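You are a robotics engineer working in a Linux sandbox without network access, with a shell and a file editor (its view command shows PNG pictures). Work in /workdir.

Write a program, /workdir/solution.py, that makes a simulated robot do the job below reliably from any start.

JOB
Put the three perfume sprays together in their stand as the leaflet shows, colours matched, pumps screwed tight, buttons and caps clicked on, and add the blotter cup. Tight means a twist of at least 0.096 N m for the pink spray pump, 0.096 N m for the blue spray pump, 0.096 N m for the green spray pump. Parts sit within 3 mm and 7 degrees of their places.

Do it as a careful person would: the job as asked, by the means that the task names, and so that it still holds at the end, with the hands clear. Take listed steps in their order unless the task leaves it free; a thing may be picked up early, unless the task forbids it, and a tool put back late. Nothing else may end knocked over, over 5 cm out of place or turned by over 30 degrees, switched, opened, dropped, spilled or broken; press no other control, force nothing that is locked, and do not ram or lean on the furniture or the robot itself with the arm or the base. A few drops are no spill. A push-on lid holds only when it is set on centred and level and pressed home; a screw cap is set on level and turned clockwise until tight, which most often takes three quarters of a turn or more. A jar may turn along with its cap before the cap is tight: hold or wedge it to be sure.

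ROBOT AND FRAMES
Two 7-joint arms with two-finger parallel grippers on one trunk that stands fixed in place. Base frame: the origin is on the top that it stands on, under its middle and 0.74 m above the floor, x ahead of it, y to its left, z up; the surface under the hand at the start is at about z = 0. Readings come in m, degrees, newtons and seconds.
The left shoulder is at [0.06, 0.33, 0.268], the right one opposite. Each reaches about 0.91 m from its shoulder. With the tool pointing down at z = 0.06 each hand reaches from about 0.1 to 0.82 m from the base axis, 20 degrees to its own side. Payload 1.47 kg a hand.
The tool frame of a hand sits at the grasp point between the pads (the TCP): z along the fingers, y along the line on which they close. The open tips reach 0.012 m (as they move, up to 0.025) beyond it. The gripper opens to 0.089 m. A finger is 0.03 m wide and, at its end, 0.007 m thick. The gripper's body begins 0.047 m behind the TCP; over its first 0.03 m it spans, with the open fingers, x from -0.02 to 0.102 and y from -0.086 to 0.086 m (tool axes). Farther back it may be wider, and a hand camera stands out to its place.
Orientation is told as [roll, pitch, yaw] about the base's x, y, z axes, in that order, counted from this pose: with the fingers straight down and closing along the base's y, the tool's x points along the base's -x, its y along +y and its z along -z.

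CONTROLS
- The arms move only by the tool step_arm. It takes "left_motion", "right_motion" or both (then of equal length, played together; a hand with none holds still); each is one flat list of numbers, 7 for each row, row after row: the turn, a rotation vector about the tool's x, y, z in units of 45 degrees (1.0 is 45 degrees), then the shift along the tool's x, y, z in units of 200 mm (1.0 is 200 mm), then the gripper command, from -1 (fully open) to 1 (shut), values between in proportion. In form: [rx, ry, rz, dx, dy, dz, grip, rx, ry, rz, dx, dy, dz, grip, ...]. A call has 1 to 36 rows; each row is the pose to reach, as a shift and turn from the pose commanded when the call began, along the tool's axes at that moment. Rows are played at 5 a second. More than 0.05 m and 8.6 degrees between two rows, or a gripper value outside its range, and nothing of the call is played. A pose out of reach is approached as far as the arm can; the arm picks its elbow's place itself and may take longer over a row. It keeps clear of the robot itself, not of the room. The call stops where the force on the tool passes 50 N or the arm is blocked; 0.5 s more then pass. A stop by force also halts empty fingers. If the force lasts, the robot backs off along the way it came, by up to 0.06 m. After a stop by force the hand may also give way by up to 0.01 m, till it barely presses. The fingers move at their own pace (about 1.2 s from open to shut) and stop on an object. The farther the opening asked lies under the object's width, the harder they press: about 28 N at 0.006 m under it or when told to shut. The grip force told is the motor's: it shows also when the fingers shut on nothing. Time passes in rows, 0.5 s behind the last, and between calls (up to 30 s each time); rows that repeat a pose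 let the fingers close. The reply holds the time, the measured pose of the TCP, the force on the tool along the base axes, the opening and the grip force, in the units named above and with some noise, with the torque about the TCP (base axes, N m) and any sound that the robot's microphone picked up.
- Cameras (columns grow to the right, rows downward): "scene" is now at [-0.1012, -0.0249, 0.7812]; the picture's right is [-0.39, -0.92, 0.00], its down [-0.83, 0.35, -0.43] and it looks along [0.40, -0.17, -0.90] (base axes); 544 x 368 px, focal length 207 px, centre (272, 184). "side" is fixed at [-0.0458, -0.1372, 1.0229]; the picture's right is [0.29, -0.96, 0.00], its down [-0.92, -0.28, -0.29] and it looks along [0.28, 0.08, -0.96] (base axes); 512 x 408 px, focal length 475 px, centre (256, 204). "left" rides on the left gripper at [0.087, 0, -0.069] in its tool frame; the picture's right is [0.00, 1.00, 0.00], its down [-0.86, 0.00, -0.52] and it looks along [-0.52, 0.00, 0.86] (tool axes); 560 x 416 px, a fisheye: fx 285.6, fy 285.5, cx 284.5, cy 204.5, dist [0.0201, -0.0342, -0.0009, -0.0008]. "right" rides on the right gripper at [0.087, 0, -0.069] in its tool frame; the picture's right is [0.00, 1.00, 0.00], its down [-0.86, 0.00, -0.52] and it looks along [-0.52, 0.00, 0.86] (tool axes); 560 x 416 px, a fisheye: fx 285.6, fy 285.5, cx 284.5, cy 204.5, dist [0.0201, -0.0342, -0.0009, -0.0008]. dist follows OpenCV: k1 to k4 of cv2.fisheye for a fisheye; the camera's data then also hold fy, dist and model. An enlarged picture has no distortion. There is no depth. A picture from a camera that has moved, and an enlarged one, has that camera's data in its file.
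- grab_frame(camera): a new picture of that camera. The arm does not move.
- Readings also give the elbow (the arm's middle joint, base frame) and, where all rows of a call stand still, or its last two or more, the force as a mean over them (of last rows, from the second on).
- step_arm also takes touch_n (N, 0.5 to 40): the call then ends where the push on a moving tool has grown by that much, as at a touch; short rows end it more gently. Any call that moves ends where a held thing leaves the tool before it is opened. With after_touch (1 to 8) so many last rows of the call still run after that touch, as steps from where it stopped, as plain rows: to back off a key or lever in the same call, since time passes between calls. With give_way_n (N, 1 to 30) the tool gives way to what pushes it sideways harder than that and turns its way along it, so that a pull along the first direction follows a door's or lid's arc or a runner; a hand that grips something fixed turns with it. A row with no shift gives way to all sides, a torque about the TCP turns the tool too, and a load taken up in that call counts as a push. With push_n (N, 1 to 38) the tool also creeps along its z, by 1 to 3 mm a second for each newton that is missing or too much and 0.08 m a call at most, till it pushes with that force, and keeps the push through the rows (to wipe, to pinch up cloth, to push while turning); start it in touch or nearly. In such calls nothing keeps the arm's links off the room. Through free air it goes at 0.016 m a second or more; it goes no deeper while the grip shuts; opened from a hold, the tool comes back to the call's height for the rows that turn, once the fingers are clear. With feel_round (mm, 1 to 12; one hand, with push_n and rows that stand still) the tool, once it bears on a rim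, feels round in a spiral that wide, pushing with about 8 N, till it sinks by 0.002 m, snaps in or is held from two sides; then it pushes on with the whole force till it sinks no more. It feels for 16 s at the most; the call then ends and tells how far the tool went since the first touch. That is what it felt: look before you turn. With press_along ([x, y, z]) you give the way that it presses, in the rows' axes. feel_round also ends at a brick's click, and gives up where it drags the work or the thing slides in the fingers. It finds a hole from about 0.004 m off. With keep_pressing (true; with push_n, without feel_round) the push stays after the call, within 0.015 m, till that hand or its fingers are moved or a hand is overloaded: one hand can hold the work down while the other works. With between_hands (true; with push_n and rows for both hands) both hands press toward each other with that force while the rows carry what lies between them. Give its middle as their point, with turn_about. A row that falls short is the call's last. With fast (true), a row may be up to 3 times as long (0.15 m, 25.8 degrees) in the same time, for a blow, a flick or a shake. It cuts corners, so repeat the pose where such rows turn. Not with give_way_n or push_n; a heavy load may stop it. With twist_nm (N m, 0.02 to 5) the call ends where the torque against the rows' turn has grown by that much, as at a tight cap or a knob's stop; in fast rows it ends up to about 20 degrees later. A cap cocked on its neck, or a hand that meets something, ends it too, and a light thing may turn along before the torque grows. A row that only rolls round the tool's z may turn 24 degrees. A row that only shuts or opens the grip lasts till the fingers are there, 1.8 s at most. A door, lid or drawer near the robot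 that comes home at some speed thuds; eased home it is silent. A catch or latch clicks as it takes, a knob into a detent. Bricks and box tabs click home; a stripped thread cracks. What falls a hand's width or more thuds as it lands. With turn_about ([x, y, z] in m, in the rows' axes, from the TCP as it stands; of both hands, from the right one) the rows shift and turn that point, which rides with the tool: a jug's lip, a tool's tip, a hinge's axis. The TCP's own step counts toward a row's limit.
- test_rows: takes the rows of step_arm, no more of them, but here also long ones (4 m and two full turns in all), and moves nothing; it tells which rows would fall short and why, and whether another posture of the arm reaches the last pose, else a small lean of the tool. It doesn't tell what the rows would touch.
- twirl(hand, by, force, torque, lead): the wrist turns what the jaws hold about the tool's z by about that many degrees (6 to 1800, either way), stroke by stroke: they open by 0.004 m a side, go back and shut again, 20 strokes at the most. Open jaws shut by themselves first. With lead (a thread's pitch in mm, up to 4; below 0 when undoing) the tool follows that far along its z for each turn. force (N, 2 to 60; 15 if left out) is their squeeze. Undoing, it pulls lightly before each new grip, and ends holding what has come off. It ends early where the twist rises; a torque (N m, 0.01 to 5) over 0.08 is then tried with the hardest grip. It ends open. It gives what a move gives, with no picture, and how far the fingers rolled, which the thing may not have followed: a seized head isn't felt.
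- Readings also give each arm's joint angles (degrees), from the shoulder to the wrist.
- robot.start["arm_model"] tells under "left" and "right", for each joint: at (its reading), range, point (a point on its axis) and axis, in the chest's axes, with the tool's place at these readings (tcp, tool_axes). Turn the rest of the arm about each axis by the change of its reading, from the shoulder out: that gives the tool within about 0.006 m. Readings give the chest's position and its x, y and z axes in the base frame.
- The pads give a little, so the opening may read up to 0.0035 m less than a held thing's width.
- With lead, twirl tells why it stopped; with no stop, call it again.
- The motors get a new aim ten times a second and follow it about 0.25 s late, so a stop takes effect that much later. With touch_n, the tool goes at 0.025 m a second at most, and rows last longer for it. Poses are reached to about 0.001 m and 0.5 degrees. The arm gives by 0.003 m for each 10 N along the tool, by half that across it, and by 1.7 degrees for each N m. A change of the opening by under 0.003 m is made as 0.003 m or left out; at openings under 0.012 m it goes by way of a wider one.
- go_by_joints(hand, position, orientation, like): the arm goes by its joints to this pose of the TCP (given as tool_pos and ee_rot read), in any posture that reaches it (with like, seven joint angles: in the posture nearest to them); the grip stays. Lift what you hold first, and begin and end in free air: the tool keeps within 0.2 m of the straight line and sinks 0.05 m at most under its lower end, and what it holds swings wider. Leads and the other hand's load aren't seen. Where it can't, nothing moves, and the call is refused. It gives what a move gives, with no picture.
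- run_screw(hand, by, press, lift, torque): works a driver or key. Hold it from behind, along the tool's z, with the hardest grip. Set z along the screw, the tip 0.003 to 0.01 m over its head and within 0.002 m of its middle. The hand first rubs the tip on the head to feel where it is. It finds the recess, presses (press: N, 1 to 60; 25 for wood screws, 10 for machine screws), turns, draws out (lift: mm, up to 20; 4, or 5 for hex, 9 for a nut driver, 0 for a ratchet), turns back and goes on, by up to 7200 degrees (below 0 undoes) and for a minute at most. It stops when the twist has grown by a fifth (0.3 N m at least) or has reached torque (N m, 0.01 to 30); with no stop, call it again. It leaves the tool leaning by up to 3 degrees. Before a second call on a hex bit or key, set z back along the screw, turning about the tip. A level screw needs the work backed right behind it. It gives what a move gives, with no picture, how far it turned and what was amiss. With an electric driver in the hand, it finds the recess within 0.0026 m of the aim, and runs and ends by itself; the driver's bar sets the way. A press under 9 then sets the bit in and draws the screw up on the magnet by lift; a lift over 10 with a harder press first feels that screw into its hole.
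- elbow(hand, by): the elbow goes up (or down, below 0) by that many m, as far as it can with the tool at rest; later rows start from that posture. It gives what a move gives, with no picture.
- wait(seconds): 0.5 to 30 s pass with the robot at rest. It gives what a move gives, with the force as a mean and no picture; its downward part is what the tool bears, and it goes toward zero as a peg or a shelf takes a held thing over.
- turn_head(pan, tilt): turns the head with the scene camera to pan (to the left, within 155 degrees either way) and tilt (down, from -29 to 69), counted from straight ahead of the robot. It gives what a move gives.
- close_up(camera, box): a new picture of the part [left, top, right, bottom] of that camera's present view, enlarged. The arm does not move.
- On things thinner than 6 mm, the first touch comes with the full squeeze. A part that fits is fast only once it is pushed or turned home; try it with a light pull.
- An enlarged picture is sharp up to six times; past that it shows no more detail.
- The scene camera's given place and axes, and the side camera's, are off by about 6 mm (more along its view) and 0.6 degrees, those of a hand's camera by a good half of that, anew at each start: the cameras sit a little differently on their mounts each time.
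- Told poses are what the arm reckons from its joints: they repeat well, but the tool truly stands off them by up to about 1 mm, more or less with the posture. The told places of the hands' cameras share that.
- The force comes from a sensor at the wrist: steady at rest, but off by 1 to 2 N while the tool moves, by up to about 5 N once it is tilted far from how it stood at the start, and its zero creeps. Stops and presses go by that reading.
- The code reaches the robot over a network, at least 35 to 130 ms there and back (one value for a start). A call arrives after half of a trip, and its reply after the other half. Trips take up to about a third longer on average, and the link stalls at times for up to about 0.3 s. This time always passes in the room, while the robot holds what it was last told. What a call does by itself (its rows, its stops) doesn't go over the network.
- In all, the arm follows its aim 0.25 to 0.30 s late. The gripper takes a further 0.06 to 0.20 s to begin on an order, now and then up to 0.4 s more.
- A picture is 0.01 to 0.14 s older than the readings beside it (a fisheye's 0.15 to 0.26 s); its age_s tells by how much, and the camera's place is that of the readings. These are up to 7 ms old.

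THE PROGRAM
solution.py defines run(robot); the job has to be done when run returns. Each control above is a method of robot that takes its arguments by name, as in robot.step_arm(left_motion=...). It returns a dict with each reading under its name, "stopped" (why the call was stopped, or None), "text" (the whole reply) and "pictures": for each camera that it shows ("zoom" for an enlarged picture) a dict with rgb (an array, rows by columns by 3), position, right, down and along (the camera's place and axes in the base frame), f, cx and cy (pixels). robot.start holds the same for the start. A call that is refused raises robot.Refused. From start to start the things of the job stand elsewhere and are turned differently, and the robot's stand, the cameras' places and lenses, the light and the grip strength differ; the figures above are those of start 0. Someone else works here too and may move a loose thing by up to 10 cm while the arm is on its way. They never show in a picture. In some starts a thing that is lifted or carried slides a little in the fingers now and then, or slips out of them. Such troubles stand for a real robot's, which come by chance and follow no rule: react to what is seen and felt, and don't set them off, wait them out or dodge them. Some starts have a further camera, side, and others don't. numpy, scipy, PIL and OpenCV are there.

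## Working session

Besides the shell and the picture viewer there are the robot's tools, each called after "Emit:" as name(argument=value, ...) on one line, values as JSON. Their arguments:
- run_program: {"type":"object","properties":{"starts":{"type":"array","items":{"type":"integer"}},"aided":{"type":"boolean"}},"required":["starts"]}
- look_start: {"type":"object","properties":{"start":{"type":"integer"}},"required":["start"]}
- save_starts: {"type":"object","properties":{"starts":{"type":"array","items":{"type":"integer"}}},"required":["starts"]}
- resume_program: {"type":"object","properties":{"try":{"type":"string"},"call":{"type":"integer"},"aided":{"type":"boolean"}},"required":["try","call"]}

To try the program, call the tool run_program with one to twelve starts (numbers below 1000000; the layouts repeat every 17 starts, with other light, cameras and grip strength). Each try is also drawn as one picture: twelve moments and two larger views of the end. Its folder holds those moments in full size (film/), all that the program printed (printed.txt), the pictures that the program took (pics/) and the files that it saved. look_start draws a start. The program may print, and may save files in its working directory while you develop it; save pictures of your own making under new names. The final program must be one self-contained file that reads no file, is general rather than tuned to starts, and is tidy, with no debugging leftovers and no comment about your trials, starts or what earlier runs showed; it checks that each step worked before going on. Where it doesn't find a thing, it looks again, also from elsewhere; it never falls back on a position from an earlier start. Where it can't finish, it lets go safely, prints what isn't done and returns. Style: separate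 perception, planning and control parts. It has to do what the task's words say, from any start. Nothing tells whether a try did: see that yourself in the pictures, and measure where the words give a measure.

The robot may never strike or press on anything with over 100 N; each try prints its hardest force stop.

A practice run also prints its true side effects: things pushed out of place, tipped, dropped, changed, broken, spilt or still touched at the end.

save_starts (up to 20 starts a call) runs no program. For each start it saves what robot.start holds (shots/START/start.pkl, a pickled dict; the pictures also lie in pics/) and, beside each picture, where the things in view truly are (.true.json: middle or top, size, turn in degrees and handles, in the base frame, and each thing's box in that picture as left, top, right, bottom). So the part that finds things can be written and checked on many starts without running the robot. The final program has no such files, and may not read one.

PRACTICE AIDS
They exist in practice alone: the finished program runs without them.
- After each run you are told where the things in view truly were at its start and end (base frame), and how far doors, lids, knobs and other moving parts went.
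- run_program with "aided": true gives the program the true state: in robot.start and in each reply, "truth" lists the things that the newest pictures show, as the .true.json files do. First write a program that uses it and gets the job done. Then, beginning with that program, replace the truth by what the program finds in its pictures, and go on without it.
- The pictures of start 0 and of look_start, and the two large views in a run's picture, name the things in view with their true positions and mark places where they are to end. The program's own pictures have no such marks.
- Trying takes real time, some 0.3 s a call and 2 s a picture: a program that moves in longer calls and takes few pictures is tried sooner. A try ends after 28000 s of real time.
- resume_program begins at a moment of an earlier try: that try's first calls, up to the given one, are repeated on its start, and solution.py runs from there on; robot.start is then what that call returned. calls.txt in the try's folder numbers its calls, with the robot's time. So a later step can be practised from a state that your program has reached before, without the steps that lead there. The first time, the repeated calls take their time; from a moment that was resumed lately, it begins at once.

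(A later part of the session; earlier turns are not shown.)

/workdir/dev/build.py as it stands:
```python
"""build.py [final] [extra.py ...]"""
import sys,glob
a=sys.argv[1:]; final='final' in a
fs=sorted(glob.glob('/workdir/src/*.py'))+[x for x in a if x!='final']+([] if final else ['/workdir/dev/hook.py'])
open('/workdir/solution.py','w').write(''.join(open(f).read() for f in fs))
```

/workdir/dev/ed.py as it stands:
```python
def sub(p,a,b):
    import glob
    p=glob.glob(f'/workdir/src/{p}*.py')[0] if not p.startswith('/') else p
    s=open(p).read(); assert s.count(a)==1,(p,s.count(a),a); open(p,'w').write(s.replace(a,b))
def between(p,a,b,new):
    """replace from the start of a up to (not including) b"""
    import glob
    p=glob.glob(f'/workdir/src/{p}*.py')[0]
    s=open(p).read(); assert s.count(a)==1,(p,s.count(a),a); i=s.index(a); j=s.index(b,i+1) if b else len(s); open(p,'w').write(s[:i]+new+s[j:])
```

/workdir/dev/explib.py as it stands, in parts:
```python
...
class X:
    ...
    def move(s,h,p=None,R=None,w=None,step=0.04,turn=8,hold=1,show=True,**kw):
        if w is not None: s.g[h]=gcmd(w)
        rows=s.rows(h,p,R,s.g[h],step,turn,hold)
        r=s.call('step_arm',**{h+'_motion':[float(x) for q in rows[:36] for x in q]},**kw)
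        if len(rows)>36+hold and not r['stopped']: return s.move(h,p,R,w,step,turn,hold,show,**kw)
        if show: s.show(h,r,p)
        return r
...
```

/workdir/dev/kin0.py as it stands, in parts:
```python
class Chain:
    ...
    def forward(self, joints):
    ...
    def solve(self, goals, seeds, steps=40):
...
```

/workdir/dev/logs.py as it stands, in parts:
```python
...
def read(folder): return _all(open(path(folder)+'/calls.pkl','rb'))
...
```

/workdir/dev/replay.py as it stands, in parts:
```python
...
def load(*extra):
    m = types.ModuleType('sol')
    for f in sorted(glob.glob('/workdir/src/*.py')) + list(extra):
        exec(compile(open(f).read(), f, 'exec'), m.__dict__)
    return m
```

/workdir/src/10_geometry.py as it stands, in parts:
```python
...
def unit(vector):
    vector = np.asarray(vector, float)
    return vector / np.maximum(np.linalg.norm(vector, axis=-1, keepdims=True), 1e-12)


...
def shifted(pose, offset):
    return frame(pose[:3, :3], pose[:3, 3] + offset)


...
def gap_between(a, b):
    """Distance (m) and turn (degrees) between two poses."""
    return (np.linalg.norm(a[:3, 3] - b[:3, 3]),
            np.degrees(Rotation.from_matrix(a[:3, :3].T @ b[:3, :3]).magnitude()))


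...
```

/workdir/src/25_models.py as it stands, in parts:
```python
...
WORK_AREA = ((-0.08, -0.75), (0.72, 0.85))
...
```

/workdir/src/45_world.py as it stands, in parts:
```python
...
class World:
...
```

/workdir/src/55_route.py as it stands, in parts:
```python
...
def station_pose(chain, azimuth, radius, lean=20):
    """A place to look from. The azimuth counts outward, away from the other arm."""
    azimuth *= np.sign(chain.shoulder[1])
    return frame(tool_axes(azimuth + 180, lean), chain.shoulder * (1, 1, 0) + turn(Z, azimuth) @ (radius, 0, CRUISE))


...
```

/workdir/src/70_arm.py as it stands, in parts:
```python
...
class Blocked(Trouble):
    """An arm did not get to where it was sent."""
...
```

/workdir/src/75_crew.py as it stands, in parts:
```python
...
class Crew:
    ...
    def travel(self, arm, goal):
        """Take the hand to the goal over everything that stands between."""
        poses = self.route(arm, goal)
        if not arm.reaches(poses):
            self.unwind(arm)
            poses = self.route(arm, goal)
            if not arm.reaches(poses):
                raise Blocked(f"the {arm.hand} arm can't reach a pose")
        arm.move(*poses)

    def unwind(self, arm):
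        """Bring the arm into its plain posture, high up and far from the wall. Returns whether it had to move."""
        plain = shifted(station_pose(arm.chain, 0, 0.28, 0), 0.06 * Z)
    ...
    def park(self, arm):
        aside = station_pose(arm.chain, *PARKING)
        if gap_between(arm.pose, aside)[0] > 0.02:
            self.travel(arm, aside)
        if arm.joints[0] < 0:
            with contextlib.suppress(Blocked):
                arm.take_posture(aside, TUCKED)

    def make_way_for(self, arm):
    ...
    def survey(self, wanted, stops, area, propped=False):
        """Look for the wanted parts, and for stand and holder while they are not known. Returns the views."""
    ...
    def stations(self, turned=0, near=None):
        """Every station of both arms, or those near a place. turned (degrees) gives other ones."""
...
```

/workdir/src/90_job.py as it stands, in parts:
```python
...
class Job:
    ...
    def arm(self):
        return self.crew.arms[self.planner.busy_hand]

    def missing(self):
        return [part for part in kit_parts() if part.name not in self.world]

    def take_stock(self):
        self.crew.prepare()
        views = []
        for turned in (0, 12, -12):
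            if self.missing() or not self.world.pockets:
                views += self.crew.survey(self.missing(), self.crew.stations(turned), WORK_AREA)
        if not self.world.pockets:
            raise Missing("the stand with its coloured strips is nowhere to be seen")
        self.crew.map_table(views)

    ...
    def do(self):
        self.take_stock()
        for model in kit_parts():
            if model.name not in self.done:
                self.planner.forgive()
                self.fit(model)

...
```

```bash
cd /workdir && export PYTHONPATH=dev:$PYTHONPATH OMP_NUM_THREADS=1 && cat dev/calls.py && python3 dev/calls.py runs/047_start23 535 541 v | cut -c1-600; python3 dev/calls.py runs/047_start20 700 705 v | cut -c1-600
```

```text
import pickle,sys,numpy as np
from logs import read
L=read(sys.argv[1]); a,b=int(sys.argv[2]),int(sys.argv[3])
for k in range(len(L))[a:b or None]:
    n,kw,r=L[k]
    if n=='close_up': print(k,n); continue
    h='left' if 'left_motion' in kw or kw.get('hand')=='left' else 'right'
    if isinstance(r,str): print(k,n,r); continue
    o={x:v for x,v in kw.items() if 'motion' not in x}
    if h+'_tool_pos' not in r: print(k,n,h,r['text'][:300]); continue
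    print(k,n,h,len(kw.get(h+'_motion',[]))//7,o or '',r['t'],r[h+'_tool_pos'],r[h+'_ee_rot'],'J',np.round(r[h+'_joint angles']).astype(int).tolist(),'F',r[h+'_ft_force'],'w',r[h+'_grip_width'],r['stopped'] or '',*[l for l in r['text'].splitlines() if l.startswith(('heard','note'))])
    if len(sys.argv)>4: print(r['text'].splitlines()[0][:400])
535 test_rows right every row is in reach
536 step_arm right 20  871.8 [0.509, -0.3009, 0.3322] [0.5, -0.2, -166.1] J [-20, -6, 22, 106, 2, 80, -12] F [-0.3, -0.5, -0.2] w 0.0264 
t: 871.8
537 step_arm right 20  876.3 [0.2985, 0.0861, 0.3027] [0.1, -0.5, -98.5] J [12, 0, 49, 104, -1, 76, -21] F [-0.8, -0.5, -0.4] w 0.0264 
t: 876.3
538 step_arm right 15  879.9 [0.1448, 0.1518, 0.0836] [-0.3, -0.3, -74.9] J [30, 25, 52, 122, -27, 46, -6] F [-0.3, -0.3, 0.0] w 0.0264 
t: 879.9
539 step_arm right 7  881.9 [0.1442, 0.152, 0.1235] [-0.2, -0.3, -74.9] J [27, 20, 56, 120, -21, 51, -10] F [-0.3, -0.4, -0.5] w 0.0264 
t: 881.9
540 test_rows right every row is in reach
700 test_rows right every row is in reach
701 step_arm right 20  1355.7 [0.572, -0.3116, 0.335] [-0.2, 0.1, 156.7] J [-20, 7, 23, 91, -3, 82, 27] F [0.3, -0.8, -0.4] w 0.0269 
t: 1355.7
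702 step_arm right 20  1361.1 [0.3875, 0.1731, 0.31] [-0.2, 0.0, -175.2] J [30, 31, 41, 68, -20, 87, 63] F [0.2, -0.3, -0.2] w 0.0269 
t: 1361.1
703 step_arm right 15  1364.8 [0.21, 0.279, 0.0906] [-0.2, -0.1, -164.9] J [47, 46, 40, 84, -32, 61, 79] F [0.3, -0.7, -0.7] w 0.0269 
t: 1364.8
704 step_arm right 7  1366.8 [0.2097, 0.2795, 0.1311] [-0.2, -0.1, -164.9] J [47, 43, 41, 82, -29, 66, 77] F [0.2, -0.4, -0.4] w 0.0269 
t: 1366.8
```

```bash
cd /workdir && cat src/50_kinematics.py src/55_route.py
```

```text
# ----------------------------------------------------------------------------
# Planning: the arms' kinematics
# ----------------------------------------------------------------------------

class Chain:
    """One arm's joints (radians). Every method works on many postures at once."""

    LIMITS = np.radians([(-130, 130), (-75, 80), (-60, 60), (45, 170), (-150, 150), (-70, 135), (-155, 155)])

    def __init__(self, start, hand):
        model = start["arm_model"][hand]
        chest = frame(np.array(start["chest axes"]).T, start["chest position"])
        self.rest = np.radians(model["at"])
        self.points = transform(chest, model["point"])
        self.axes = unit(np.array(model["axis"]) @ chest[:3, :3].T)
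        self.tool = chest @ frame(nearest_axes(np.transpose(model["tool_axes"])), model["tcp"])
        self.shoulder = self.points[1]
        self.sense = np.sign(self.axes[0, 2])

    def forward(self, joints):
        """Tool poses, and each joint's axis and a point on it."""
        spin, shift = np.tile(np.eye(3), (len(joints), 1, 1)), np.zeros((len(joints), 3))
        axes, points = [], []
        for axis, point, angle in zip(self.axes, self.points, (joints - self.rest).T[..., None, None]):
            axes.append(spin @ axis)
            points.append(spin @ point + shift)
            cross = np.cross(np.eye(3), axis)
            spin = spin @ (np.eye(3) + np.sin(angle) * cross + (1 - np.cos(angle)) * (cross @ cross))
            shift = points[-1] - spin @ point
        poses = np.tile(np.eye(4), (len(joints), 1, 1))
        poses[:, :3, :3], poses[:, :3, 3] = spin, shift
        return poses @ self.tool, np.stack(axes, 1), np.stack(points, 1)

    def first_guess(self, goals):
        """Elbow up, arm turned toward the wrist, camera turned as the goal has it."""
        wrist = goals[:, :3, 3] - 0.2 * goals[:, :3, 2] - self.shoulder
        azimuth = heading(wrist.T)
        camera_side = goals[:, :3, 0] + goals[:, :3, 2] * (goals[:, 2, 0] / (1 - goals[:, 2, 2] + 1e-6))[:, None]
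        joints = np.tile([0.0, -10, 0, 120, 0, 50, 0], (len(goals), 1))
        joints[:, 0] = self.sense * azimuth
        joints[:, 6] = -self.sense * wrap(heading(camera_side.T) - azimuth)
        return np.radians(joints)

    def solve(self, goals, guess=None, steps=30):
        """Postures for the goals, and which of them are reached."""
        goals = np.asarray(goals)
        joints = self.first_guess(goals) if guess is None else np.array(guess)
        for step in range(steps):
            joints = np.clip(joints, *self.LIMITS.T)
            poses, axes, points = self.forward(joints)
            twist = Rotation.from_matrix(goals[:, :3, :3] @ poses[:, :3, :3].swapaxes(1, 2)).as_rotvec()
            error = np.hstack([goals[:, :3, 3] - poses[:, :3, 3], 0.3 * twist])
            slopes = np.concatenate([np.cross(axes, poses[:, None, :3, 3] - points), 0.3 * axes], axis=2)
            change = joints * (0, 0, -0.3 * (step < steps - 6), 0, 0, 0, 0)
            rest = error[..., None] - slopes.swapaxes(1, 2) @ change[..., None]
            change += (slopes @ np.linalg.solve(slopes.swapaxes(1, 2) @ slopes + 2e-4 * np.eye(6), rest))[..., 0]
            joints = joints + change * 0.5 / np.maximum(np.abs(change).max(axis=1, keepdims=True), 0.5)
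        return joints, np.linalg.norm(error, axis=1) < 0.0005

    def links(self, joints):
        """Balls that cover wrist and forearm: centres and radii."""
        poses, axes, points = self.forward(joints)
        elbow, wrist = points[:, 3], points[:, 5]
        back = axes[:, 4] * np.sign(np.sum(axes[:, 4] * (elbow - wrist), axis=1, keepdims=True))
        centres = ([poses[:, :3, 3] - depth * poses[:, :3, 2] for depth in (0.2, 0.23, 0.26)]
                   + [wrist + side * axes[:, 5] for side in (-0.025, 0.025)]
                   + [wrist + length * back for length in np.arange(1, 7) * 0.05])
        return np.stack(centres, axis=1), np.array([0.045] * 3 + [0.05] * 2 + [0.055] * 6)

    def strain(self, joints):
        """Grows as a posture nears the joints' limits."""
        room = np.degrees(np.minimum(joints - self.LIMITS[:, 0], self.LIMITS[:, 1] - joints))
        return (ramp(room, 25, 0) ** 2).sum(axis=1) + 0.2 * (joints[:, 4] ** 2 + 0.2 * joints[:, 6] ** 2)


# ----------------------------------------------------------------------------
# Planning: clearance and routes
# ----------------------------------------------------------------------------

CRUISE = 0.36
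WALL_GAP = 0.04
STATIONS = ((-70, 0.26), (-42, 0.40), (-25, 0.24), (-15, 0.46), (20, 0.42), (30, 0.24), (70, 0.3))
PARKING = (50, 0.42, 0)
TUCKED = np.radians([25, -15, -75, 107, -15, 84, 0])    # parked, with the shoulder's bulge turned to the rear


def station_pose(chain, azimuth, radius, lean=20):
    """A place to look from. The azimuth counts outward, away from the other arm."""
    azimuth *= np.sign(chain.shoulder[1])
    return frame(tool_axes(azimuth + 180, lean), chain.shoulder * (1, 1, 0) + turn(Z, azimuth) @ (radius, 0, CRUISE))


def carried(poses, points):
    """The points, given in a moving frame, at each of its poses."""
    poses = np.asarray(poses)
    return points @ poses[:, :3, :3].swapaxes(1, 2) + poses[:, None, :3, 3]


@functools.lru_cache(maxsize=None)
def finger_skin(*openings):
    """Points on the fingers, the closer together the nearer the tips."""
    return np.vstack([solid.skin(0.004 if k < 4 else 0.009)
                      for opening in openings for k, solid in enumerate(finger_solids(opening))])


BODY_SKIN = np.vstack([solid.skin(0.014) for solid in GRIPPER_BODY])


def body_clearance(world, tools, ignored=(), coarseness=1):
    """For each tool pose, the room round the gripper's body and camera, less an allowance."""
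    points = carried(tools, BODY_SKIN[::coarseness])
    return np.minimum(world.clearance(points, ignored), points[..., 2]).min(axis=1) - 0.004


def own_clearance(world, tools, opening):
    """For each tool pose, the room left before the robot holds its fingers back from its own body."""
    balls = np.array([(0, side * y, z) for y, z in ((0.026 + 0.45 * opening, -0.045), (0.004 + 0.5 * opening, 0.012))
                      for side in (-1, 1)])
    distances = np.min([fixture.distance(carried(tools, balls)) for fixture in world.fixtures], axis=0)
    return (distances - (0.042, 0.042, 0.022, 0.022)).min(axis=1)


def link_clearance(world, chain, joints, ignored=()):
    """For each posture, the room round wrist and forearm, less an allowance."""
    centres, radii = chain.links(joints)
    return (np.minimum(world.clearance(centres, ignored, 0.1), centres[..., 2]) - radii).min(axis=1) - 0.008


def plan_route(world, chain, joints, start, goal, openings, held=None):
    """Poses that lead up, across (well off the wall) and down to the goal, and the posture there.

    held is the thing in the hand, placed in the tool's frame.
    """
    ignored = (held.name,) if held else ()
    load = [transform(held.pose, solid.skin(0.01)) for solid in held.solids] if held else []
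    skin = np.vstack([finger_skin(*np.round(openings, 2))[::3]] + load)
    levels = np.array([start[2, 3], np.clip(start[2, 3], goal[2, 3], goal[2, 3] + 0.06)])
    for height in np.append(np.arange(levels.min(), CRUISE, 0.03), CRUISE):
        heights = np.maximum(levels, height)
        ends = [shifted(pose, (z - pose[2, 3]) * Z) for pose, z in zip((start, goal), heights)]
        (first, last), _ = chain.solve(ends, [joints, chain.solve([goal])[0][0]])
        shares = np.linspace(0, 1, 2 + int(np.abs(last - first).max() / 0.1))[:, None]
        postures = first + shares * (last - first)
        across = chain.forward(postures)[0]
        across[:, 2, 3] = np.linspace(*heights, len(across))
        centres, radii = chain.links(postures)
        farthest = np.maximum(carried(across, np.vstack([skin, BODY_SKIN]))[..., 0].max(axis=1), (centres[..., 0] + radii).max(axis=1))
        across[:, 0, 3] -= np.maximum(farthest + WALL_GAP - world.back, 0)
        across[[0, -1]] = ends
        postures = chain.solve(across, postures, 8)[0]
        points = carried(across, skin)
        room = np.min([np.minimum(world.clearance(points, ignored), points[..., 2]).min(axis=1),
                       body_clearance(world, across, ignored), link_clearance(world, chain, postures, ignored)], axis=0)
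        if room.min() > 0.018 or (room.min() > 0.006 and room.min() >= min(room[0], room[-1]) - 0.001):
            break
    return list(across) + [goal], last
```

```bash
cd /workdir && export PYTHONPATH=dev:$PYTHONPATH OMP_NUM_THREADS=1 && cat src/10_geometry.py | sed -n 1,93p; cat > dev/t40.py <<'E'
import sys,numpy as np
from logs import read
from scipy.spatial.transform import Rotation as R
import importlib.util
spec=importlib.util.spec_from_file_location('m','/workdir/solution.py'); 
FD=np.diag([-1.,1,-1])
def pose(r,h):
    P=np.eye(4);P[:3,:3]=R.from_euler('xyz',r[h+'_ee_rot'],degrees=True).as_matrix()@FD;P[:3,3]=r[h+'_tool_pos'];return P
L=read(sys.argv[1]); a,b=int(sys.argv[2]),int(sys.argv[3]); h=sys.argv[4]
k=a-1
while not(isinstance(L[k][2],dict) and h+'_tool_pos' in L[k][2]): k-=1
aim=pose(L[k][2],h)
for k in range(a,b):
    n,kw,r=L[k]
    if n!='step_arm' or h+'_motion' not in kw: print(k,n, list(kw)); continue
    row=np.array(kw[h+'_motion']).reshape(-1,7)[-1]
    S=np.eye(4);S[:3,:3]=R.from_rotvec(row[:3]*45,degrees=True).as_matrix();S[:3,3]=row[3:6]*.2
    aim=aim@S; P=pose(r,h)
    print(k,np.round((P[:3,3]-aim[:3,3])*1000,1),np.round(R.from_matrix(P[:3,:3]@aim[:3,:3].T).as_rotvec(degrees=True),2))
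E
python3 dev/t40.py runs/047_start23 528 546 right; python3 dev/t40.py runs/047_start20 694 708 right
```

```text
# ----------------------------------------------------------------------------
# Geometry
# ----------------------------------------------------------------------------

X, Y, Z = np.eye(3)
FINGERS_DOWN = np.diag([-1.0, 1.0, -1.0])


def unit(vector):
    vector = np.asarray(vector, float)
    return vector / np.maximum(np.linalg.norm(vector, axis=-1, keepdims=True), 1e-12)


def turn(axis, degrees):
    return Rotation.from_rotvec(unit(axis) * np.radians(degrees)).as_matrix()


def nearest_axes(matrix):
    return Rotation.from_matrix(matrix).as_matrix()


def frame(axes=None, origin=(0, 0, 0)):
    pose = np.eye(4)
    if axes is not None:
        pose[:3, :3] = axes
    pose[:3, 3] = origin
    return pose


def inverse(pose):
    return frame(pose[:3, :3].T, -pose[:3, :3].T @ pose[:3, 3])


def transform(pose, points):
    return np.asarray(points) @ pose[:3, :3].T + pose[:3, 3]


def shifted(pose, offset):
    return frame(pose[:3, :3], pose[:3, 3] + offset)


def heading(vector):
    return np.degrees(np.arctan2(vector[1], vector[0]))


def wrap(degrees):
    return (degrees + 180.0) % 360.0 - 180.0


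def angle_between(a, b):
    return np.degrees(np.arccos(np.clip(unit(a) @ unit(b), -1, 1)))


def gap_between(a, b):
    """Distance (m) and turn (degrees) between two poses."""
    return (np.linalg.norm(a[:3, 3] - b[:3, 3]),
            np.degrees(Rotation.from_matrix(a[:3, :3].T @ b[:3, :3]).magnitude()))


def axes_along(z, x_hint=X):
    """Right-handed axes with the given z, and x as near to the hint as can be."""
    z = unit(z)
    y = np.cross(z, x_hint)
    y = unit(y if np.linalg.norm(y) > 1e-6 else np.cross(z, Y))
    return np.column_stack([np.cross(y, z), y, z])


def tool_axes(yaw, lean=0.0):
    """Fingers down, turned by yaw; a positive lean lifts the camera's side."""
    return turn(Z, yaw) @ turn(Y, lean) @ FINGERS_DOWN


def lattice(reach, step, dimensions=2):
    """Shifts spread evenly over a disc in the level plane, or over a ball."""
    line = np.arange(-round(reach / step), round(reach / step) + 1) * step
    shifts = np.stack(np.meshgrid(line, line, line if dimensions == 3 else 0), -1).reshape(-1, 3)
    return shifts[np.linalg.norm(shifts, axis=1) <= reach + 1e-9]


def blend(a, b, share):
    spin = Rotation.from_matrix(a[:3, :3].T @ b[:3, :3]).as_rotvec()
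    return frame(a[:3, :3] @ Rotation.from_rotvec(spin * share).as_matrix(),
                 a[:3, 3] + share * (b[:3, 3] - a[:3, 3]))


def subdivide(poses, length, degrees):
    """The poses after the first, with more in between so that no step is too long."""
    steps = []
    for a, b in zip(poses, poses[1:]):
        distance, angle = gap_between(a, b)
        count = max(1, int(np.ceil(max(distance / length, angle / degrees))))
        steps += [blend(a, b, k / count) for k in range(1, count + 1)]
    return steps
528 test_rows ['left_motion']
529 step_arm ['left_motion']
530 step_arm ['left_motion']
531 go_by_joints ['hand', 'position', 'orientation', 'like']
532 go_by_joints ['hand', 'position', 'orientation', 'like']
533 test_rows ['right_motion']
534 test_rows ['right_motion']
535 test_rows ['right_motion']
536 [0.1 0.3 0.3] [-0.23  0.11 -0.04]
537 [ 0.  -0.4  0.4] [-0.16  0.    0.04]
538 [-0.6 -0.1  1.3] [-0.01  0.25 -0.  ]
539 [-1.1  0.1  1.2] [ 0.02  0.15 -0.  ]
540 test_rows ['right_motion']
541 test_rows ['right_motion']
542 test_rows ['right_motion']
543 [ 0.3 -0.3  1.1] [0.01 0.11 0.14]
544 [-0.6  0.   0.8] [-0.1  0.1 -0. ]
545 close_up ['camera', 'box']
694 step_arm ['left_motion']
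695 step_arm ['left_motion']
696 go_by_joints ['hand', 'position', 'orientation', 'like']
697 go_by_joints ['hand', 'position', 'orientation', 'like']
698 test_rows ['right_motion']
699 test_rows ['right_motion']
700 test_rows ['right_motion']
701 [-0.2 -1.  -0.2] [-0.01 -0.04 -0.  ]
702 [ 0.5 -0.2  0.1] [-0.05  0.01 -0.12]
703 [ 0.2 -0.7 -0.2] [-0.05  0.1   0.3 ]
704 [-0.  -0.2  0.3] [-0.05  0.1   0.3 ]
705 test_rows ['right_motion']
706 test_rows ['right_motion']
707 test_rows ['right_motion']
```

```bash
cd /workdir && export PYTHONPATH=dev:$PYTHONPATH OMP_NUM_THREADS=1 && cat > dev/t41.py <<'E'
import sys,numpy as np
from logs import read
for f in sys.argv[1:]:
  L=read(f)
  for k,(n,kw,r) in enumerate(L):
    if n=='go_by_joints' and isinstance(r,dict):
        h=kw['hand']
        d=np.array(r[h+'_tool_pos'])-kw['position']; a=(np.array(r[h+'_ee_rot'])-kw['orientation']+180)%360-180
        if np.abs(d).max()>.001 or np.abs(a).max()>.25: print(k,h,np.round(d*1000,1),np.round(a,1),np.round(kw['like'])[:3],r['stopped'])
E
python3 dev/t41.py runs/047_start23 runs/047_start20
```

```text
23 right [ 0.6 -0.2 -0.4] [ 0.3 -0.1  0. ] [-50. -11.   0.] None
350 right [ 0.3  0.  -1. ] [-0.1  0.   0.2] [-50. -11.   0.] None
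241 right [-0.2 -0.3  0.4] [ 0.1  0.1 -0.3] [ 25. -15. -75.] None
419 right [0.2 0.3 1. ] [0.1 0.2 0.2] [-50. -11.   0.] None
```

```bash
cd /workdir && export PYTHONPATH=dev:$PYTHONPATH OMP_NUM_THREADS=1 && python3 dev/calls.py runs/047_start35 727 752 | cut -c1-260; echo; python3 dev/calls.py runs/047_start20 538 550 | cut -c1-260; echo;  python3 dev/calls.py runs/047_start19 485 496 | cut -c1-260; python3 dev/calls.py runs/047_start19 661 668 | cut -c1-260
```

```text
727 go_by_joints left 0 {'hand': 'left', 'position': [0.33, 0.6518, 0.3599], 'orientation': [0.30000000000000676, 1.2722218725854067e-14, -129.89999999999995], 'like': [-50.14198265579157, -11.033703194804966, -0.0019447533196275538, 107.09301890618309, 0.3024
728 test_rows left left hand would fall short: row 23, 24 (row 23: the arm is stretched; short by 0.079 m and 10.0 degrees; another posture of the arm reaches the last pose)
729 step_arm left 16  1186.4 [0.3398, 0.3296, 0.4202] [0.4, 0.2, -129.8] J [-35, -39, 20, 116, 13, 100, 34] F [0.1, 0.8, 0.1] w 0.0268 
730 go_by_joints left 0 {'hand': 'left', 'position': [0.339868, 0.32992400000000005, 0.42], 'orientation': [0.0, 0.0, 180.0], 'like': [0.017450157081833687, -34.58695692566625, 0.0015331979279196801, 116.02276015035032, 0.001613126212980326, 98.56210950295366,
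731 step_arm left 2  1189.4 [0.34, 0.3297, 0.4201] [0.2, -0.1, 179.8] J [0, -34, 0, 116, 0, 99, 0] F [-0.1, 0.4, 0.4] w 0.0 
732 test_rows left every row is in reach
733 test_rows left left hand would fall short: row 13, 14, 15, 16, 17, 18, 19, 20, 21, 22, 23, 24, 25, 26, 27, 28, 29, 30 (row 13: the arm is stretched; short by 0.115 m and 0.0 degrees; another posture of the arm reaches the last pose)
734 test_rows left every row is in reach
735 test_rows left left hand would fall short: row 13, 14, 15, 16, 17, 18, 19, 20, 21, 22, 23, 24, 25, 26, 27, 28, 29, 30, 31, 32 (row 13: the arm is stretched; short by 0.115 m and 0.0 degrees; another posture of the arm reaches the last pose)
736 test_rows left every row is in reach
737 test_rows left every row is in reach
738 test_rows left every row is in reach
739 step_arm left 20  1209.2 [0.4465, -0.0992, 0.2656] [10.4, 14.9, 89.0] J [27, 19, 17, 90, 13, 71, -54] F [0.2, 0.4, 0.1] w 0.048 
740 step_arm left 17  1213.2 [0.2212, -0.373, 0.0992] [0.3, 29.8, 30.4] J [53, 61, 31, 57, 3, 61, -83] F [-0.4, 0.5, 0.4] w 0.048 
741 step_arm left 7  1215.2 [0.2208, -0.3727, 0.1393] [0.3, 29.8, 30.4] J [53, 59, 32, 55, 3, 66, -81] F [-0.2, 0.5, 0.2] w 0.048 
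742 test_rows left left hand would fall short: row 1, 2 (row 1: the arm is stretched; short by 0.057 m and 0.0 degrees; another posture of the arm reaches the last pose)
743 step_arm left 20  1226.9 [0.464, 0.1372, 0.3299] [-0.5, 25.3, 27.2] J [-7, 9, 25, 90, 14, 99, -134] F [-0.1, 0.4, 0.2] w 0.048 
744 step_arm left 12  1229.9 [0.3402, 0.3301, 0.4194] [0.2, 29.7, 30.3] J [-20, -13, 9, 98, 12, 122, -158] F [-0.2, 0.4, 0.1] w 0.048 
745 go_by_joints left 0 {'hand': 'left', 'position': [0.339868, 0.32992400000000005, 0.42], 'orientation': [0.0, 0.0, 180.0], 'like': [0.017450157081833687, -34.58695692566625, 0.0015331979279196801, 116.02276015035032, 0.001613126212980326, 98.56210950295366,
746 test_rows left every row is in reach
747 step_arm left 17  1237.9 [0.3283, 0.6502, 0.3588] [0.1, 0.0, -129.6] J [-21, -13, -25, 108, -5, 84, 5] F [0.1, 0.8, -0.1] w 0.048 
748 go_by_joints left 0 {'hand': 'left', 'position': [0.32983879606834643, 0.6516626661099708, 0.36], 'orientation': [0.0, 0.0, -130.0], 'like': [25.0, -14.999999999999998, -75.0, 107.0, -14.999999999999998, 84.0, 0.0]} 1239.5 [0.3299, 0.6521, 0.3596] [0.1, -0
749 go_by_joints right 0 {'hand': 'right', 'position': [0.3302, -0.6519, 0.3598], 'orientation': [0.0, 0.09999999999999377, 130.1], 'like': [-50.01220522037174, -11.121053290104998, -0.00029714454442022505, 107.21844461542946, 0.0017285703601122384, 83.8036615
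750 test_rows right every row is in reach
751 test_rows right every row is in reach

538 step_arm left 3  1033.3 [0.3088, -0.0368, 0.1278] [-0.4, 75.0, -106.8] J [62, 56, 20, 71, -46, 127, 158] F [-0.5, -0.5, 2.4] w 0.0235 
539 step_arm left 16 {'touch_n': 3.0} 1037.1 [0.3087, -0.0368, 0.0877] [0.1, 74.7, -106.2] J [62, 60, 21, 70, -46, 125, 161] F [-1.0, -0.8, 4.9] w 0.0235 
540 step_arm left 2  1038.6 [0.3089, -0.0368, 0.087] [0.1, 74.7, -106.3] J [62, 60, 21, 70, -46, 125, 161] F [-0.5, -0.6, 2.6] w 0.0379 
541 step_arm left 7  1040.6 [0.2928, -0.0918, 0.1026] [0.2, 74.7, -106.2] J [72, 73, 17, 43, -49, 135, 151] F [-0.4, -0.4, 2.5] w 0.0379 
542 close_up
543 test_rows left left hand would fall short: row 2 (row 2: the arm is stretched; short by 0.023 m and 0.0 degrees; another posture of the arm reaches the last pose)
544 step_arm left 20  1044.0 [0.291, -0.092, 0.325] [0.2, 74.6, -106.3] J [80, 68, 5, 19, -66, 153, 115] F [-0.4, -0.6, 2.6] w 0.0379 
545 step_arm left 9  1046.5 [0.2554, 0.0296, 0.3439] [31.2, 78.2, -82.3] J [63, 23, 25, 93, -47, 139, 152] F [-0.3, -0.7, 2.6] w 0.0379 
546 step_arm left 5  1048.2 [0.2555, 0.0286, 0.36] [31.2, 78.2, -82.3] J [64, 22, 25, 92, -48, 140, 150] F [-0.3, -0.9, 2.7] w 0.0379 
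547 test_rows left every row is in reach
548 test_rows left every row is in reach
549 step_arm left 20  1053.5 [0.2847, 0.0104, 0.2596] [-22.3, -8.8, 152.4] J [37, 0, 26, 111, -13, 89, 36] F [-0.5, 0.2, 1.2] w 0.0379 

485 step_arm left 16 {'touch_n': 3.0} 730.3 [0.3197, -0.0304, 0.0927] [-1.2, 74.9, -105.8] J [69, 58, 7, 71, -38, 120, 155] F [-1.0, -0.2, -0.5] w 0.0238 stopped in row 15 (left hand): the force on the tool changed by as much as was asked; the commanded pose n
486 step_arm left 2  731.8 [0.3197, -0.0304, 0.0927] [-1.2, 74.9, -105.9] J [69, 58, 7, 71, -38, 120, 155] F [-1.2, -0.2, -0.4] w 0.0382 
487 step_arm left 7  733.8 [0.3048, -0.0865, 0.1086] [-1.3, 74.9, -105.9] J [75, 72, 4, 43, -40, 132, 146] F [-1.0, -0.2, -0.7] w 0.0382 
488 close_up
489 test_rows left left hand would fall short: row 2 (row 2: the arm is stretched; short by 0.032 m and 0.0 degrees; another posture of the arm reaches the last pose)
490 step_arm left 20  738.0 [0.304, -0.085, 0.3234] [-1.2, 74.9, -106.0] J [82, 66, -17, 24, -47, 148, 114] F [-1.2, -0.2, -0.5] w 0.0382 
491 step_arm left 9  740.5 [0.2659, 0.0333, 0.3428] [29.2, 78.4, -83.0] J [88, 21, -7, 95, -43, 132, 144] F [-0.7, 0.0, -0.9] w 0.0382 
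492 step_arm left 5  742.1 [0.2659, 0.0333, 0.3597] [29.2, 78.4, -83.0] J [88, 21, -7, 93, -44, 134, 143] F [-1.0, -0.1, -0.7] w 0.0382 
493 test_rows left every row is in reach
494 test_rows left every row is in reach
495 step_arm left 20  747.3 [0.3013, 0.0048, 0.2479] [-15.4, -6.6, 155.0] J [65, -2, -7, 114, -9, 82, 35] F [-0.8, 0.2, 0.6] w 0.0382 
661 test_rows right every row is in reach
662 test_rows right every row is in reach
663 test_rows right every row is in reach
664 step_arm right 20  1139.1 [0.6179, -0.2883, 0.3447] [19.4, 31.1, 165.3] J [-14, 3, 31, 104, -39, 63, 51] F [-1.3, 0.2, 1.5] w 0.0378 
665 step_arm right 20  1143.9 [0.3913, 0.3016, 0.3322] [1.6, 59.3, -155.7] J [36, 30, 49, 89, -88, 60, 94] F [-0.3, 0.6, -0.5] w 0.0378 
666 step_arm right 10  1146.6 [0.3608, 0.3246, 0.062] [-0.3, 60.0, -154.3] J [47, 54, 36, 91, -116, 59, 124] F [-0.1, 0.9, -0.3] w 0.0378 
667 step_arm right 7  1148.6 [0.3608, 0.3249, 0.1021] [-0.3, 60.0, -154.4] J [46, 50, 38, 93, -112, 58, 120] F [-0.2, 0.9, 0.0] w 0.0378 
```

```bash
cd /workdir && export PYTHONPATH=dev:$PYTHONPATH OMP_NUM_THREADS=1 && cat dev/ed.py && python3 - <<'E'
from ed import *
sub('75','''                raise Blocked(f"the {arm.hand} arm can't reach a pose")
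        arm.move(*poses)
''','''                raise Blocked(f"the {arm.hand} arm can't reach a pose")
        arm.move(*poses, slack=0.012)
        if gap_between(arm.pose, goal)[0] > 0.003:
            arm.move(goal)
''')
sub('55','''def plan_route(world''','''def drawn_in(chain, pose, guess):
    """The pose, moved toward the shoulder as far as is needed to reach it, and the posture there."""
    inward = unit((chain.shoulder - pose[:3, 3]) * (1, 1, 0))
    poses = [shifted(pose, distance * inward) for distance in np.arange(0, 0.15, 0.02)]
    joints, reached = chain.solve(poses, [guess] * len(poses))
    return poses[reached.argmax()], joints[reached.argmax()]


def plan_route(world''')
sub('55','''        ends = [shifted(pose, (z - pose[2, 3]) * Z) for pose, z in zip((start, goal), heights)]
        (first, last), _ = chain.solve(ends, [joints, chain.solve([goal])[0][0]])
''','''        ends, (first, last) = zip(*[drawn_in(chain, shifted(pose, (z - pose[2, 3]) * Z), guess)
                                    for pose, z, guess in zip((start, goal), heights, guesses)])
''')
sub('55','''    for height in np.append(''','''    guesses = joints, chain.solve([goal])[0][0]
    for height in np.append(''')
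sub('55','''    return list(across) + [goal], last
''','''    rise, fall = [shifted(pose, min(z - pose[2, 3], 0.08) * Z) for pose, z in zip((start, goal), heights)]
    return [rise, *across, fall, goal], last
''')
sub('90','''                views += self.crew.survey(self.missing(), self.crew.stations(turned), WORK_AREA)
''','''                with contextlib.suppress(Blocked):
                    views += self.crew.survey(self.missing(), self.crew.stations(turned), WORK_AREA)
''')
E
grep -n "plan_route" src/*.py; cat src/65_plan.py
```

```text
def sub(p,a,b):
    import glob
    p=glob.glob(f'/workdir/src/{p}*.py')[0] if not p.startswith('/') else p
    s=open(p).read(); assert s.count(a)==1,(p,s.count(a),a); open(p,'w').write(s.replace(a,b))
def between(p,a,b,new):
    """replace from the start of a up to (not including) b"""
    import glob
    p=glob.glob(f'/workdir/src/{p}*.py')[0]
    s=open(p).read(); assert s.count(a)==1,(p,s.count(a),a); i=s.index(a); j=s.index(b,i+1) if b else len(s); open(p,'w').write(s[:i]+new+s[j:])
src/55_route.py:64:def plan_route(world, chain, joints, start, goal, openings, held=None):
src/75_crew.py:19:        return plan_route(self.world, arm.chain, arm.joints, arm.aim, goal, openings, held)[0]
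src/75_crew.py:26:            route, joints = plan_route(self.world, arm.chain, joints, poses[-1], above, (hold.opening,))


# ----------------------------------------------------------------------------
# Planning: where each part belongs, and how to get it there
# ----------------------------------------------------------------------------

# Heights of a part's foot over the pocket's floor: when it is home, when it rests loose, and when it meets its seat.
# Up to leeway over loose, it can't be resting on a rim. drops: how far over its lowest place a hand may leave it.
Seat = collections.namedtuple("Seat", "home loose rim leeway drops")
SEATS = {
    "bottle": Seat(0.0, 0.0, STAND_TOP - POCKET_FLOOR, 0.007, (0,)),
    "pump": Seat(COLLAR_HOME, COLLAR_HOME + 0.006, BOTTLE_TOP - TUBE_END, 0.006, (0, 0.002, 0.004)),
    "button": Seat(COLLAR_HOME + CROWN_TOP, COLLAR_HOME + 0.0261, COLLAR_HOME + STEM_TOP, 0.001, (0, 0.003)),
    "cap": Seat(COLLAR_HOME + COLLAR_TOP, COLLAR_HOME + 0.0145, COLLAR_HOME + CROWN_TOP + 0.013, 0.003, (0, 0.002)),
    "cup": Seat(0.0, 0.0, STAND_TOP - POCKET_FLOOR, 0.007, (0,)),
}
PUSH_ON = ("button", "cap")


def support_of(part):
    """The name of the thing that tells where the part's seat is."""
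    return f"{part.colour} pump" if part.kind in PUSH_ON else "stand"


def seat_pose(world, part, height):
    support = world[support_of(part)]
    if support.kind == "stand":
        return support.pose @ frame(origin=(world.pockets.get(part.colour, CUP_POCKET), 0, POCKET_FLOOR + height))
    return shifted(support.pose, (height - COLLAR_HOME) * Z)


def seat_offset(world, part):
    return transform(inverse(seat_pose(world, part, 0)), part.pose[:3, 3])


def is_on_seat(world, part):
    if support_of(part) not in world:
        return False
    seat, (x, y, z) = SEATS[part.kind], seat_offset(world, part)
    return np.hypot(x, y) < 0.003 and seat.home - 0.003 < z < seat.loose + 0.005 and angle_between(part.axis, Z) < 10


def loose_near(world, part, reach):
    """The other parts of the kit that lie loose within reach of this one, the nearest first."""
    loose = [thing for thing in world.others(part.name) if thing.kind in SEATS and not is_on_seat(world, thing)]
    gaps = {thing: np.linalg.norm(thing.centre - part.centre) for thing in loose}
    return sorted((thing for thing in loose if gaps[thing] < reach), key=gaps.get)


def sight_on_seat(world, part, view):
    """The part as this view shows it on its seat, at some height between home and loose; or None."""
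    seat = SEATS[part.kind]
    model = Thing(part.kind, part.colour, solids=solids_of(part.kind, part.colour, STAND_TOP - POCKET_FLOOR))
    others = world.others(part.name, "stand", *[f"{part.colour} {kind}" for kind in ("pump", "button") if part.kind == "cap"])
    places = [model.at(seat_pose(world, part, height)) for height in np.linspace(seat.home, seat.loose + 0.001, 15)]
    fit = max((fit_across(place, view, others, 0.002) for place in places[::7]), key=lambda fit: fit.agreement)
    sight = unit(model.at(fit.pose).centre - view.eye)
    misses = [np.linalg.norm(np.cross(place.centre - view.eye, sight)) for place in places]
    return part.at(places[np.argmin(misses)].pose) if fit.agreement > (0.3 if part.kind == "cup" else 0.45) and min(misses) < 0.0025 else None


def open_spots(world, part, goal, shunned, count=8):
    """Places on the table with much room round them, near the part and its goal, and away from the shunned poses."""
    places = Chart((0.1, -0.6), (0.55, 0.75), 0.025).places().reshape(-1, 3)
    low, high = (world.clearance(places + z * Z, (part.name,), 0.2) for z in (0.005, 0.15))
    detour = sum(np.linalg.norm((places - end) * (1, 1, 0), axis=1) for end in (part.centre, goal))
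    merits = np.where(low > part.radius + 0.015, ramp(low, 0, 0.09) + ramp(high, 0.05, 0.22) - detour, -np.inf)
    for pose in shunned:
        merits[np.linalg.norm(places - pose[:3, 3], axis=1) < 0.06] -= 0.5
    spots = []
    while len(spots) < count and np.isfinite(merits.max()):
        spots.append(places[np.argmax(merits)])
        merits[np.linalg.norm(places - spots[-1], axis=1) < 0.09] = -np.inf
    return spots


def resting_places(part, spot):
    """The part at the spot in each way that it can be set down: standing, lying, or on its head."""
    yaws = [turn(Z, yaw) for yaw in range(0, 360, 30)]
    standing = yaws[:{"bottle": 6, "pump": 0}.get(part.kind, 1)]
    sides = (0, 90) if part.kind == "bottle" else (0,)
    lying = [yaw @ turn(Y, 90) @ turn(Z, side) for yaw in yaws for side in sides]
    return [rested(part, axes, spot, 0.0) for axes in standing + lying + [turn(X, 180)] * (part.kind in PUSH_ON)]


def leaning_places(rest):
    """Poses from which a button that is let go tips over into this one."""
    hinges = [turn(Z, yaw) @ Y for yaw in range(0, 360, 30)] if rest.axis[2] > 0.5 else [np.cross(Z, rest.axis)]
    return [rested(rest, turn(hinge, 30) @ rest.pose[:3, :3], rest.centre, 0.0) for hinge in hinges]


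class Planner:
    DEAREST = 16.0       # a plan that costs more is not tried
    GOOD_ENOUGH = 5.5    # a direct plan below this cost is taken at once

    def __init__(self, world, chains):
        self.world, self.chains = world, chains
        self.vetoes = {hand: [] for hand in chains}
        self.busy_hand = HANDS[0]
        self.set_downs = collections.Counter()

    def forgive(self):
        for vetoes in self.vetoes.values():
            vetoes.clear()

    def berths(self, part, lift=None, cost=0.0, grips=None, hands=HANDS):
        return [Berth(self.world, hand, self.chains[hand], self.vetoes[hand], part, grips or grips_for(part.kind),
                      lift, cost + 0.15 * (hand != self.busy_hand)) for hand in hands]

    def transfer(self, part):
        """The next move: the part onto its seat or to a better place on the table, else a neighbour out of its way; or None."""
        seat = SEATS[part.kind]
        sources = self.berths(part)
        lowest = seat.home if part.kind in PUSH_ON else seat.loose
        targets = [berth for drop in seat.drops for berth in self.berths(
            part.at(seat_pose(self.world, part, lowest + drop)), seat.rim + 0.008 - lowest - drop, 400 * drop)]
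        best = best_transfer(sources, targets, grips_for(part.kind), self.DEAREST)
        if best and best.cost < self.GOOD_ENOUGH + 2 * self.set_downs[part.name]:
            return best
        spots = open_spots(self.world, part, targets[0].part.centre, sum(self.vetoes.values(), []))
        if self.can_pick(sources):
            best = self.detour(sources, targets, spots, best) or self.step_aside(sources, spots)
        for neighbour in loose_near(self.world, part, 0.08):
            if not best and self.can_pick(sources := self.berths(neighbour)):
                best = self.step_aside(sources, [spot for spot in spots if np.linalg.norm(spot - part.centre) > 0.12])
        return best

    def can_pick(self, sources):
        return any(berth.hold(grip, self.DEAREST) for grip in usable_grips(sources) for berth in sources)

    def set_down(self, sources, rest, bound):
        """The cheapest move to a place on the table. The fingers are too wide to turn a button all the way there."""
        tipped = rest.kind == "button" and abs(rest.axis[2] - sources[0].part.axis[2]) > 0.5
        places = leaning_places(rest) if tipped else [rest]
        grips = usable_grips(sources)
        targets = [berth for place in places for berth in self.berths(place, 0.03, grips=grips)]
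        return best_transfer(sources, targets, grips, min(bound, self.DEAREST))

    def detour(self, sources, targets, spots, best):
        """The first of two moves by way of one of the spots, if they beat the best move so far."""
        bound = best.cost if best else 2 * self.DEAREST
        hands = sorted({berth.hand for berth in targets if usable_grips([berth])})
        grips = usable_grips(targets)
        for tried, spot in enumerate(spots):
            if tried > 2 and best:
                break
            onward = [(best_transfer(self.berths(rest, grips=grips, hands=hands), targets, grips, min(bound - 2, self.DEAREST)), rest)
                      for rest in resting_places(sources[0].part, spot)]
            for second, rest in sorted((pair for pair in onward if pair[0]), key=lambda pair: pair[0].cost)[:6]:
                first = self.set_down(sources, rest, bound - second.cost - 1.5)
                if first:
                    best, bound = first, first.cost + second.cost + 1.5
        return best

    def step_aside(self, sources, spots):
        """Any move that takes the part into the open, as upright as it can be got; or None."""
        best = None
        for tried, spot in enumerate(spots):
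            for rest in resting_places(sources[0].part, spot) if tried < 3 or not best else []:
                lying = 4 * (1 - rest.axis[2])
                move = self.set_down(sources, rest, best.cost - lying if best else np.inf)
                best = move._replace(cost=move.cost + lying) if move else best
        return best

    def visit(self, part):
        """The hand and the hold with which to work on a part where it sits; or None."""
        grip = working_grip(part)
        visits = [Visit(berth.hand, berth.hold(grip, self.DEAREST)) for berth in self.berths(part, 0.001, grips=[grip])]
        return min((visit for visit in visits if visit.hold), key=lambda visit: visit.hold.cost, default=None)

    def put_down(self, hand, part, grip):
        """A place on the table for the part in the hand: the part there and the hold; or None."""
        for spot in open_spots(self.world, part, self.chains[hand].shoulder + 0.35 * X, self.vetoes[hand]):
            holds = [(rest, self.berths(rest, 0.03, grips=[grip], hands=[hand])[0].hold(grip, self.DEAREST))
                     for rest in resting_places(part, spot)]
            if any(hold for _, hold in holds):
                return min((pair for pair in holds if pair[1]), key=lambda pair: pair[1].cost)
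        return None
```

```bash
cd /workdir && export PYTHONPATH=dev:$PYTHONPATH OMP_NUM_THREADS=1 && python3 - <<'E'
from ed import *
between('55','def drawn_in(','def plan_route(','''def raised(chain, pose, height, guess):
    """The pose lifted to this height, and the posture there. High up, it may be drawn in to stay within reach."""
    lift, inward = height - pose[2, 3], unit((chain.shoulder - pose[:3, 3]) * (1, 1, 0))
    poses = [shifted(pose, lift * Z + distance * inward) for distance in np.arange(0, max(lift - PLUMB_LIFT, 0.01), 0.025)]
    joints, reached = chain.solve(poses, [guess] * len(poses))
    return poses[reached.argmax()], joints[reached.argmax()]


''')
sub('55','''        ends, (first, last) = zip(*[drawn_in(chain, shifted(pose, (z - pose[2, 3]) * Z), guess)
                                    for pose, z, guess in zip((start, goal), heights, guesses)])
''','''        ends, (first, last) = zip(*[raised(chain, *end) for end in zip((start, goal), heights, guesses)])
''')
sub('55','min(z - pose[2, 3], 0.08)','min(z - pose[2, 3], PLUMB_LIFT)')
sub('55','WALL_GAP = 0.04\n','PLUMB_LIFT = 0.08    # a route goes straight up and comes straight down by at least this much\nWALL_GAP = 0.04\n')
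E
python3 dev/build.py dev/spy.py && python3 -c "import solution" && cat dev/t28.py && python3 - <<'E'
import numpy as np, solution as m, pickle
st=pickle.load(open('shots/42/start.pkl','rb'))
ch=m.Chain(st,'left'); w=m.World([ch.shoulder,m.Chain(st,'right').shoulder])
j=np.radians([72, 73, 17, 43, -49, 135, 151]); P=ch.forward(j[None])[0][0]
r,l=m.plan_route(w,ch,j,P,m.station_pose(ch,*m.PARKING),(0.04,))
print(np.round(P[:3,3],3)); print(np.round([p[:3,3] for p in r][:6],3), len(r))
E
```

```text
"""plan for a part from a saved state: t28.py run call part"""
import sys,time
from logs import *
R=Run(sys.argv[1]); m=R.m
import os
if os.environ.get("NOTUBE"): m.GRIP_SITES["pump"].pop()
pass; W=R.world(int(sys.argv[2])); P=m.Planner(W,R.chains)
for name in sys.argv[3:]:
  P.forgive()
  for i in range(int(os.environ.get("N",3))):
    t=time.time(); r=P.transfer(W[name])
    if not r: print(name,'none',round(time.time()-t,1)); break
    g=r.grip; c=m.transform(m.inverse(g.pose),W[name].solids[0].centre)
    d=lambda h:f"c{h.cost:.1f} tilt{m.angle_between(h.tool[:3,2],-m.Z):.0f} cam{m.heading(h.tool[:3,0]):.0f} o{h.opening*1000:.0f} own{m.own_clearance(W,[h.tool],h.opening)[0]*1000:.0f}"
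    print(name,r.hand,f"{r.cost:.1f} fam{g.family[0]}/{g.family[1]*15-165} w{g.width*1000:.0f} u{c[0]*1000:.0f} to{r.goal.pose[:3,3].round(3)} |",d(r.pick),'|',d(r.place),round(time.time()-t,1),'s')
    P.vetoes[r.hand].append(r.pick.tool)
[ 0.292 -0.093  0.104]
[[ 0.292 -0.093  0.184]
 [ 0.292 -0.093  0.36 ]
 [ 0.332 -0.061  0.36 ]
 [ 0.373 -0.033  0.36 ]
 [ 0.41  -0.     0.36 ]
 [ 0.442  0.035  0.36 ]] 29
```

```bash
cd /workdir && export PYTHONPATH=dev:$PYTHONPATH OMP_NUM_THREADS=1 && python3 - <<'E'
from ed import *
between('55','def raised(','def plan_route(','''def raised(chain, pose, height, guess):
    """The pose lifted to this height, and the posture there. High up, a pose near it that is within reach will do."""
    lifted = shifted(pose, (height - pose[2, 3]) * Z)
    joints = np.clip(chain.solve([lifted], [guess])[0], *chain.LIMITS.T)
    nearest = chain.forward(joints)[0][0]
    return nearest if gap_between(nearest, lifted)[0] < height - pose[2, 3] - PLUMB_LIFT else lifted, joints[0]


''')
E
python3 dev/build.py dev/spy.py && python3 - <<'E'
import numpy as np, solution as m, pickle
st=pickle.load(open('shots/42/start.pkl','rb'))
ch=m.Chain(st,'left'); w=m.World([ch.shoulder,m.Chain(st,'right').shoulder])
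for j in ([72, 73, 17, 43, -49, 135, 151],[53, 59, 32, 55, 3, 66, -81],[47, 54, 36, 91, -116, 59, 124],[25, -15, -75, 107, -15, 84, 0]):
  j=np.radians(j); P=ch.forward(j[None])[0][0]
  for h in (0.2,0.28,0.36):
    q,jj=m.raised(ch,P,h,j); print(np.round(P[:3,3],3),np.round(q[:3,3],3),np.round(m.gap_between(P,q)[1]),np.degrees(jj).round())
E
```

```text
[ 0.292 -0.093  0.104] [ 0.294 -0.097  0.197] 1.0 [ 80.  63.  -2.  46. -40. 135. 139.]
[ 0.292 -0.093  0.104] [ 0.306 -0.096  0.252] 3.0 [ 85.  60. -15.  45. -39. 135. 127.]
[ 0.292 -0.093  0.104] [ 0.331 -0.079  0.301] 9.0 [ 89.  61. -31.  45. -38. 135. 110.]
[ 0.219 -0.369  0.134] [ 0.219 -0.369  0.2  ] 0.0 [ 68.  54.   1.  46.  30.  78. -87.]
[ 0.219 -0.369  0.134] [ 0.219 -0.369  0.28 ] 0.0 [ 66.  55.   5.  45.  26.  90. -80.]
[ 0.219 -0.369  0.134] [ 0.219 -0.369  0.36 ] 0.0 [ 64.  57.  12.  45.  21. 106. -72.]
[ 0.367 -0.324  0.065] [ 0.367 -0.324  0.2  ] 0.0 [ 72.  33.   1.  93. -86.  40. 113.]
[ 0.367 -0.324  0.065] [ 0.367 -0.324  0.28 ] 0.0 [ 72.  27.   1.  91. -76.  41. 101.]
[ 0.367 -0.324  0.065] [ 0.367 -0.324  0.36 ] 0.0 [ 73.  23.   1.  86. -67.  45.  88.]
[0.285 0.704 0.299] [0.285 0.704 0.2  ] 0.0 [-56.   0.  -2. 120.  -2.  66. -11.]
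[0.285 0.704 0.299] [0.285 0.704 0.28 ] 0.0 [-56.  -3.  -2. 110.  -2.  79. -11.]
[0.285 0.704 0.299] [0.285 0.704 0.36 ] 0.0 [-56.  -2.  -2.  97.  -2.  92. -12.]
```

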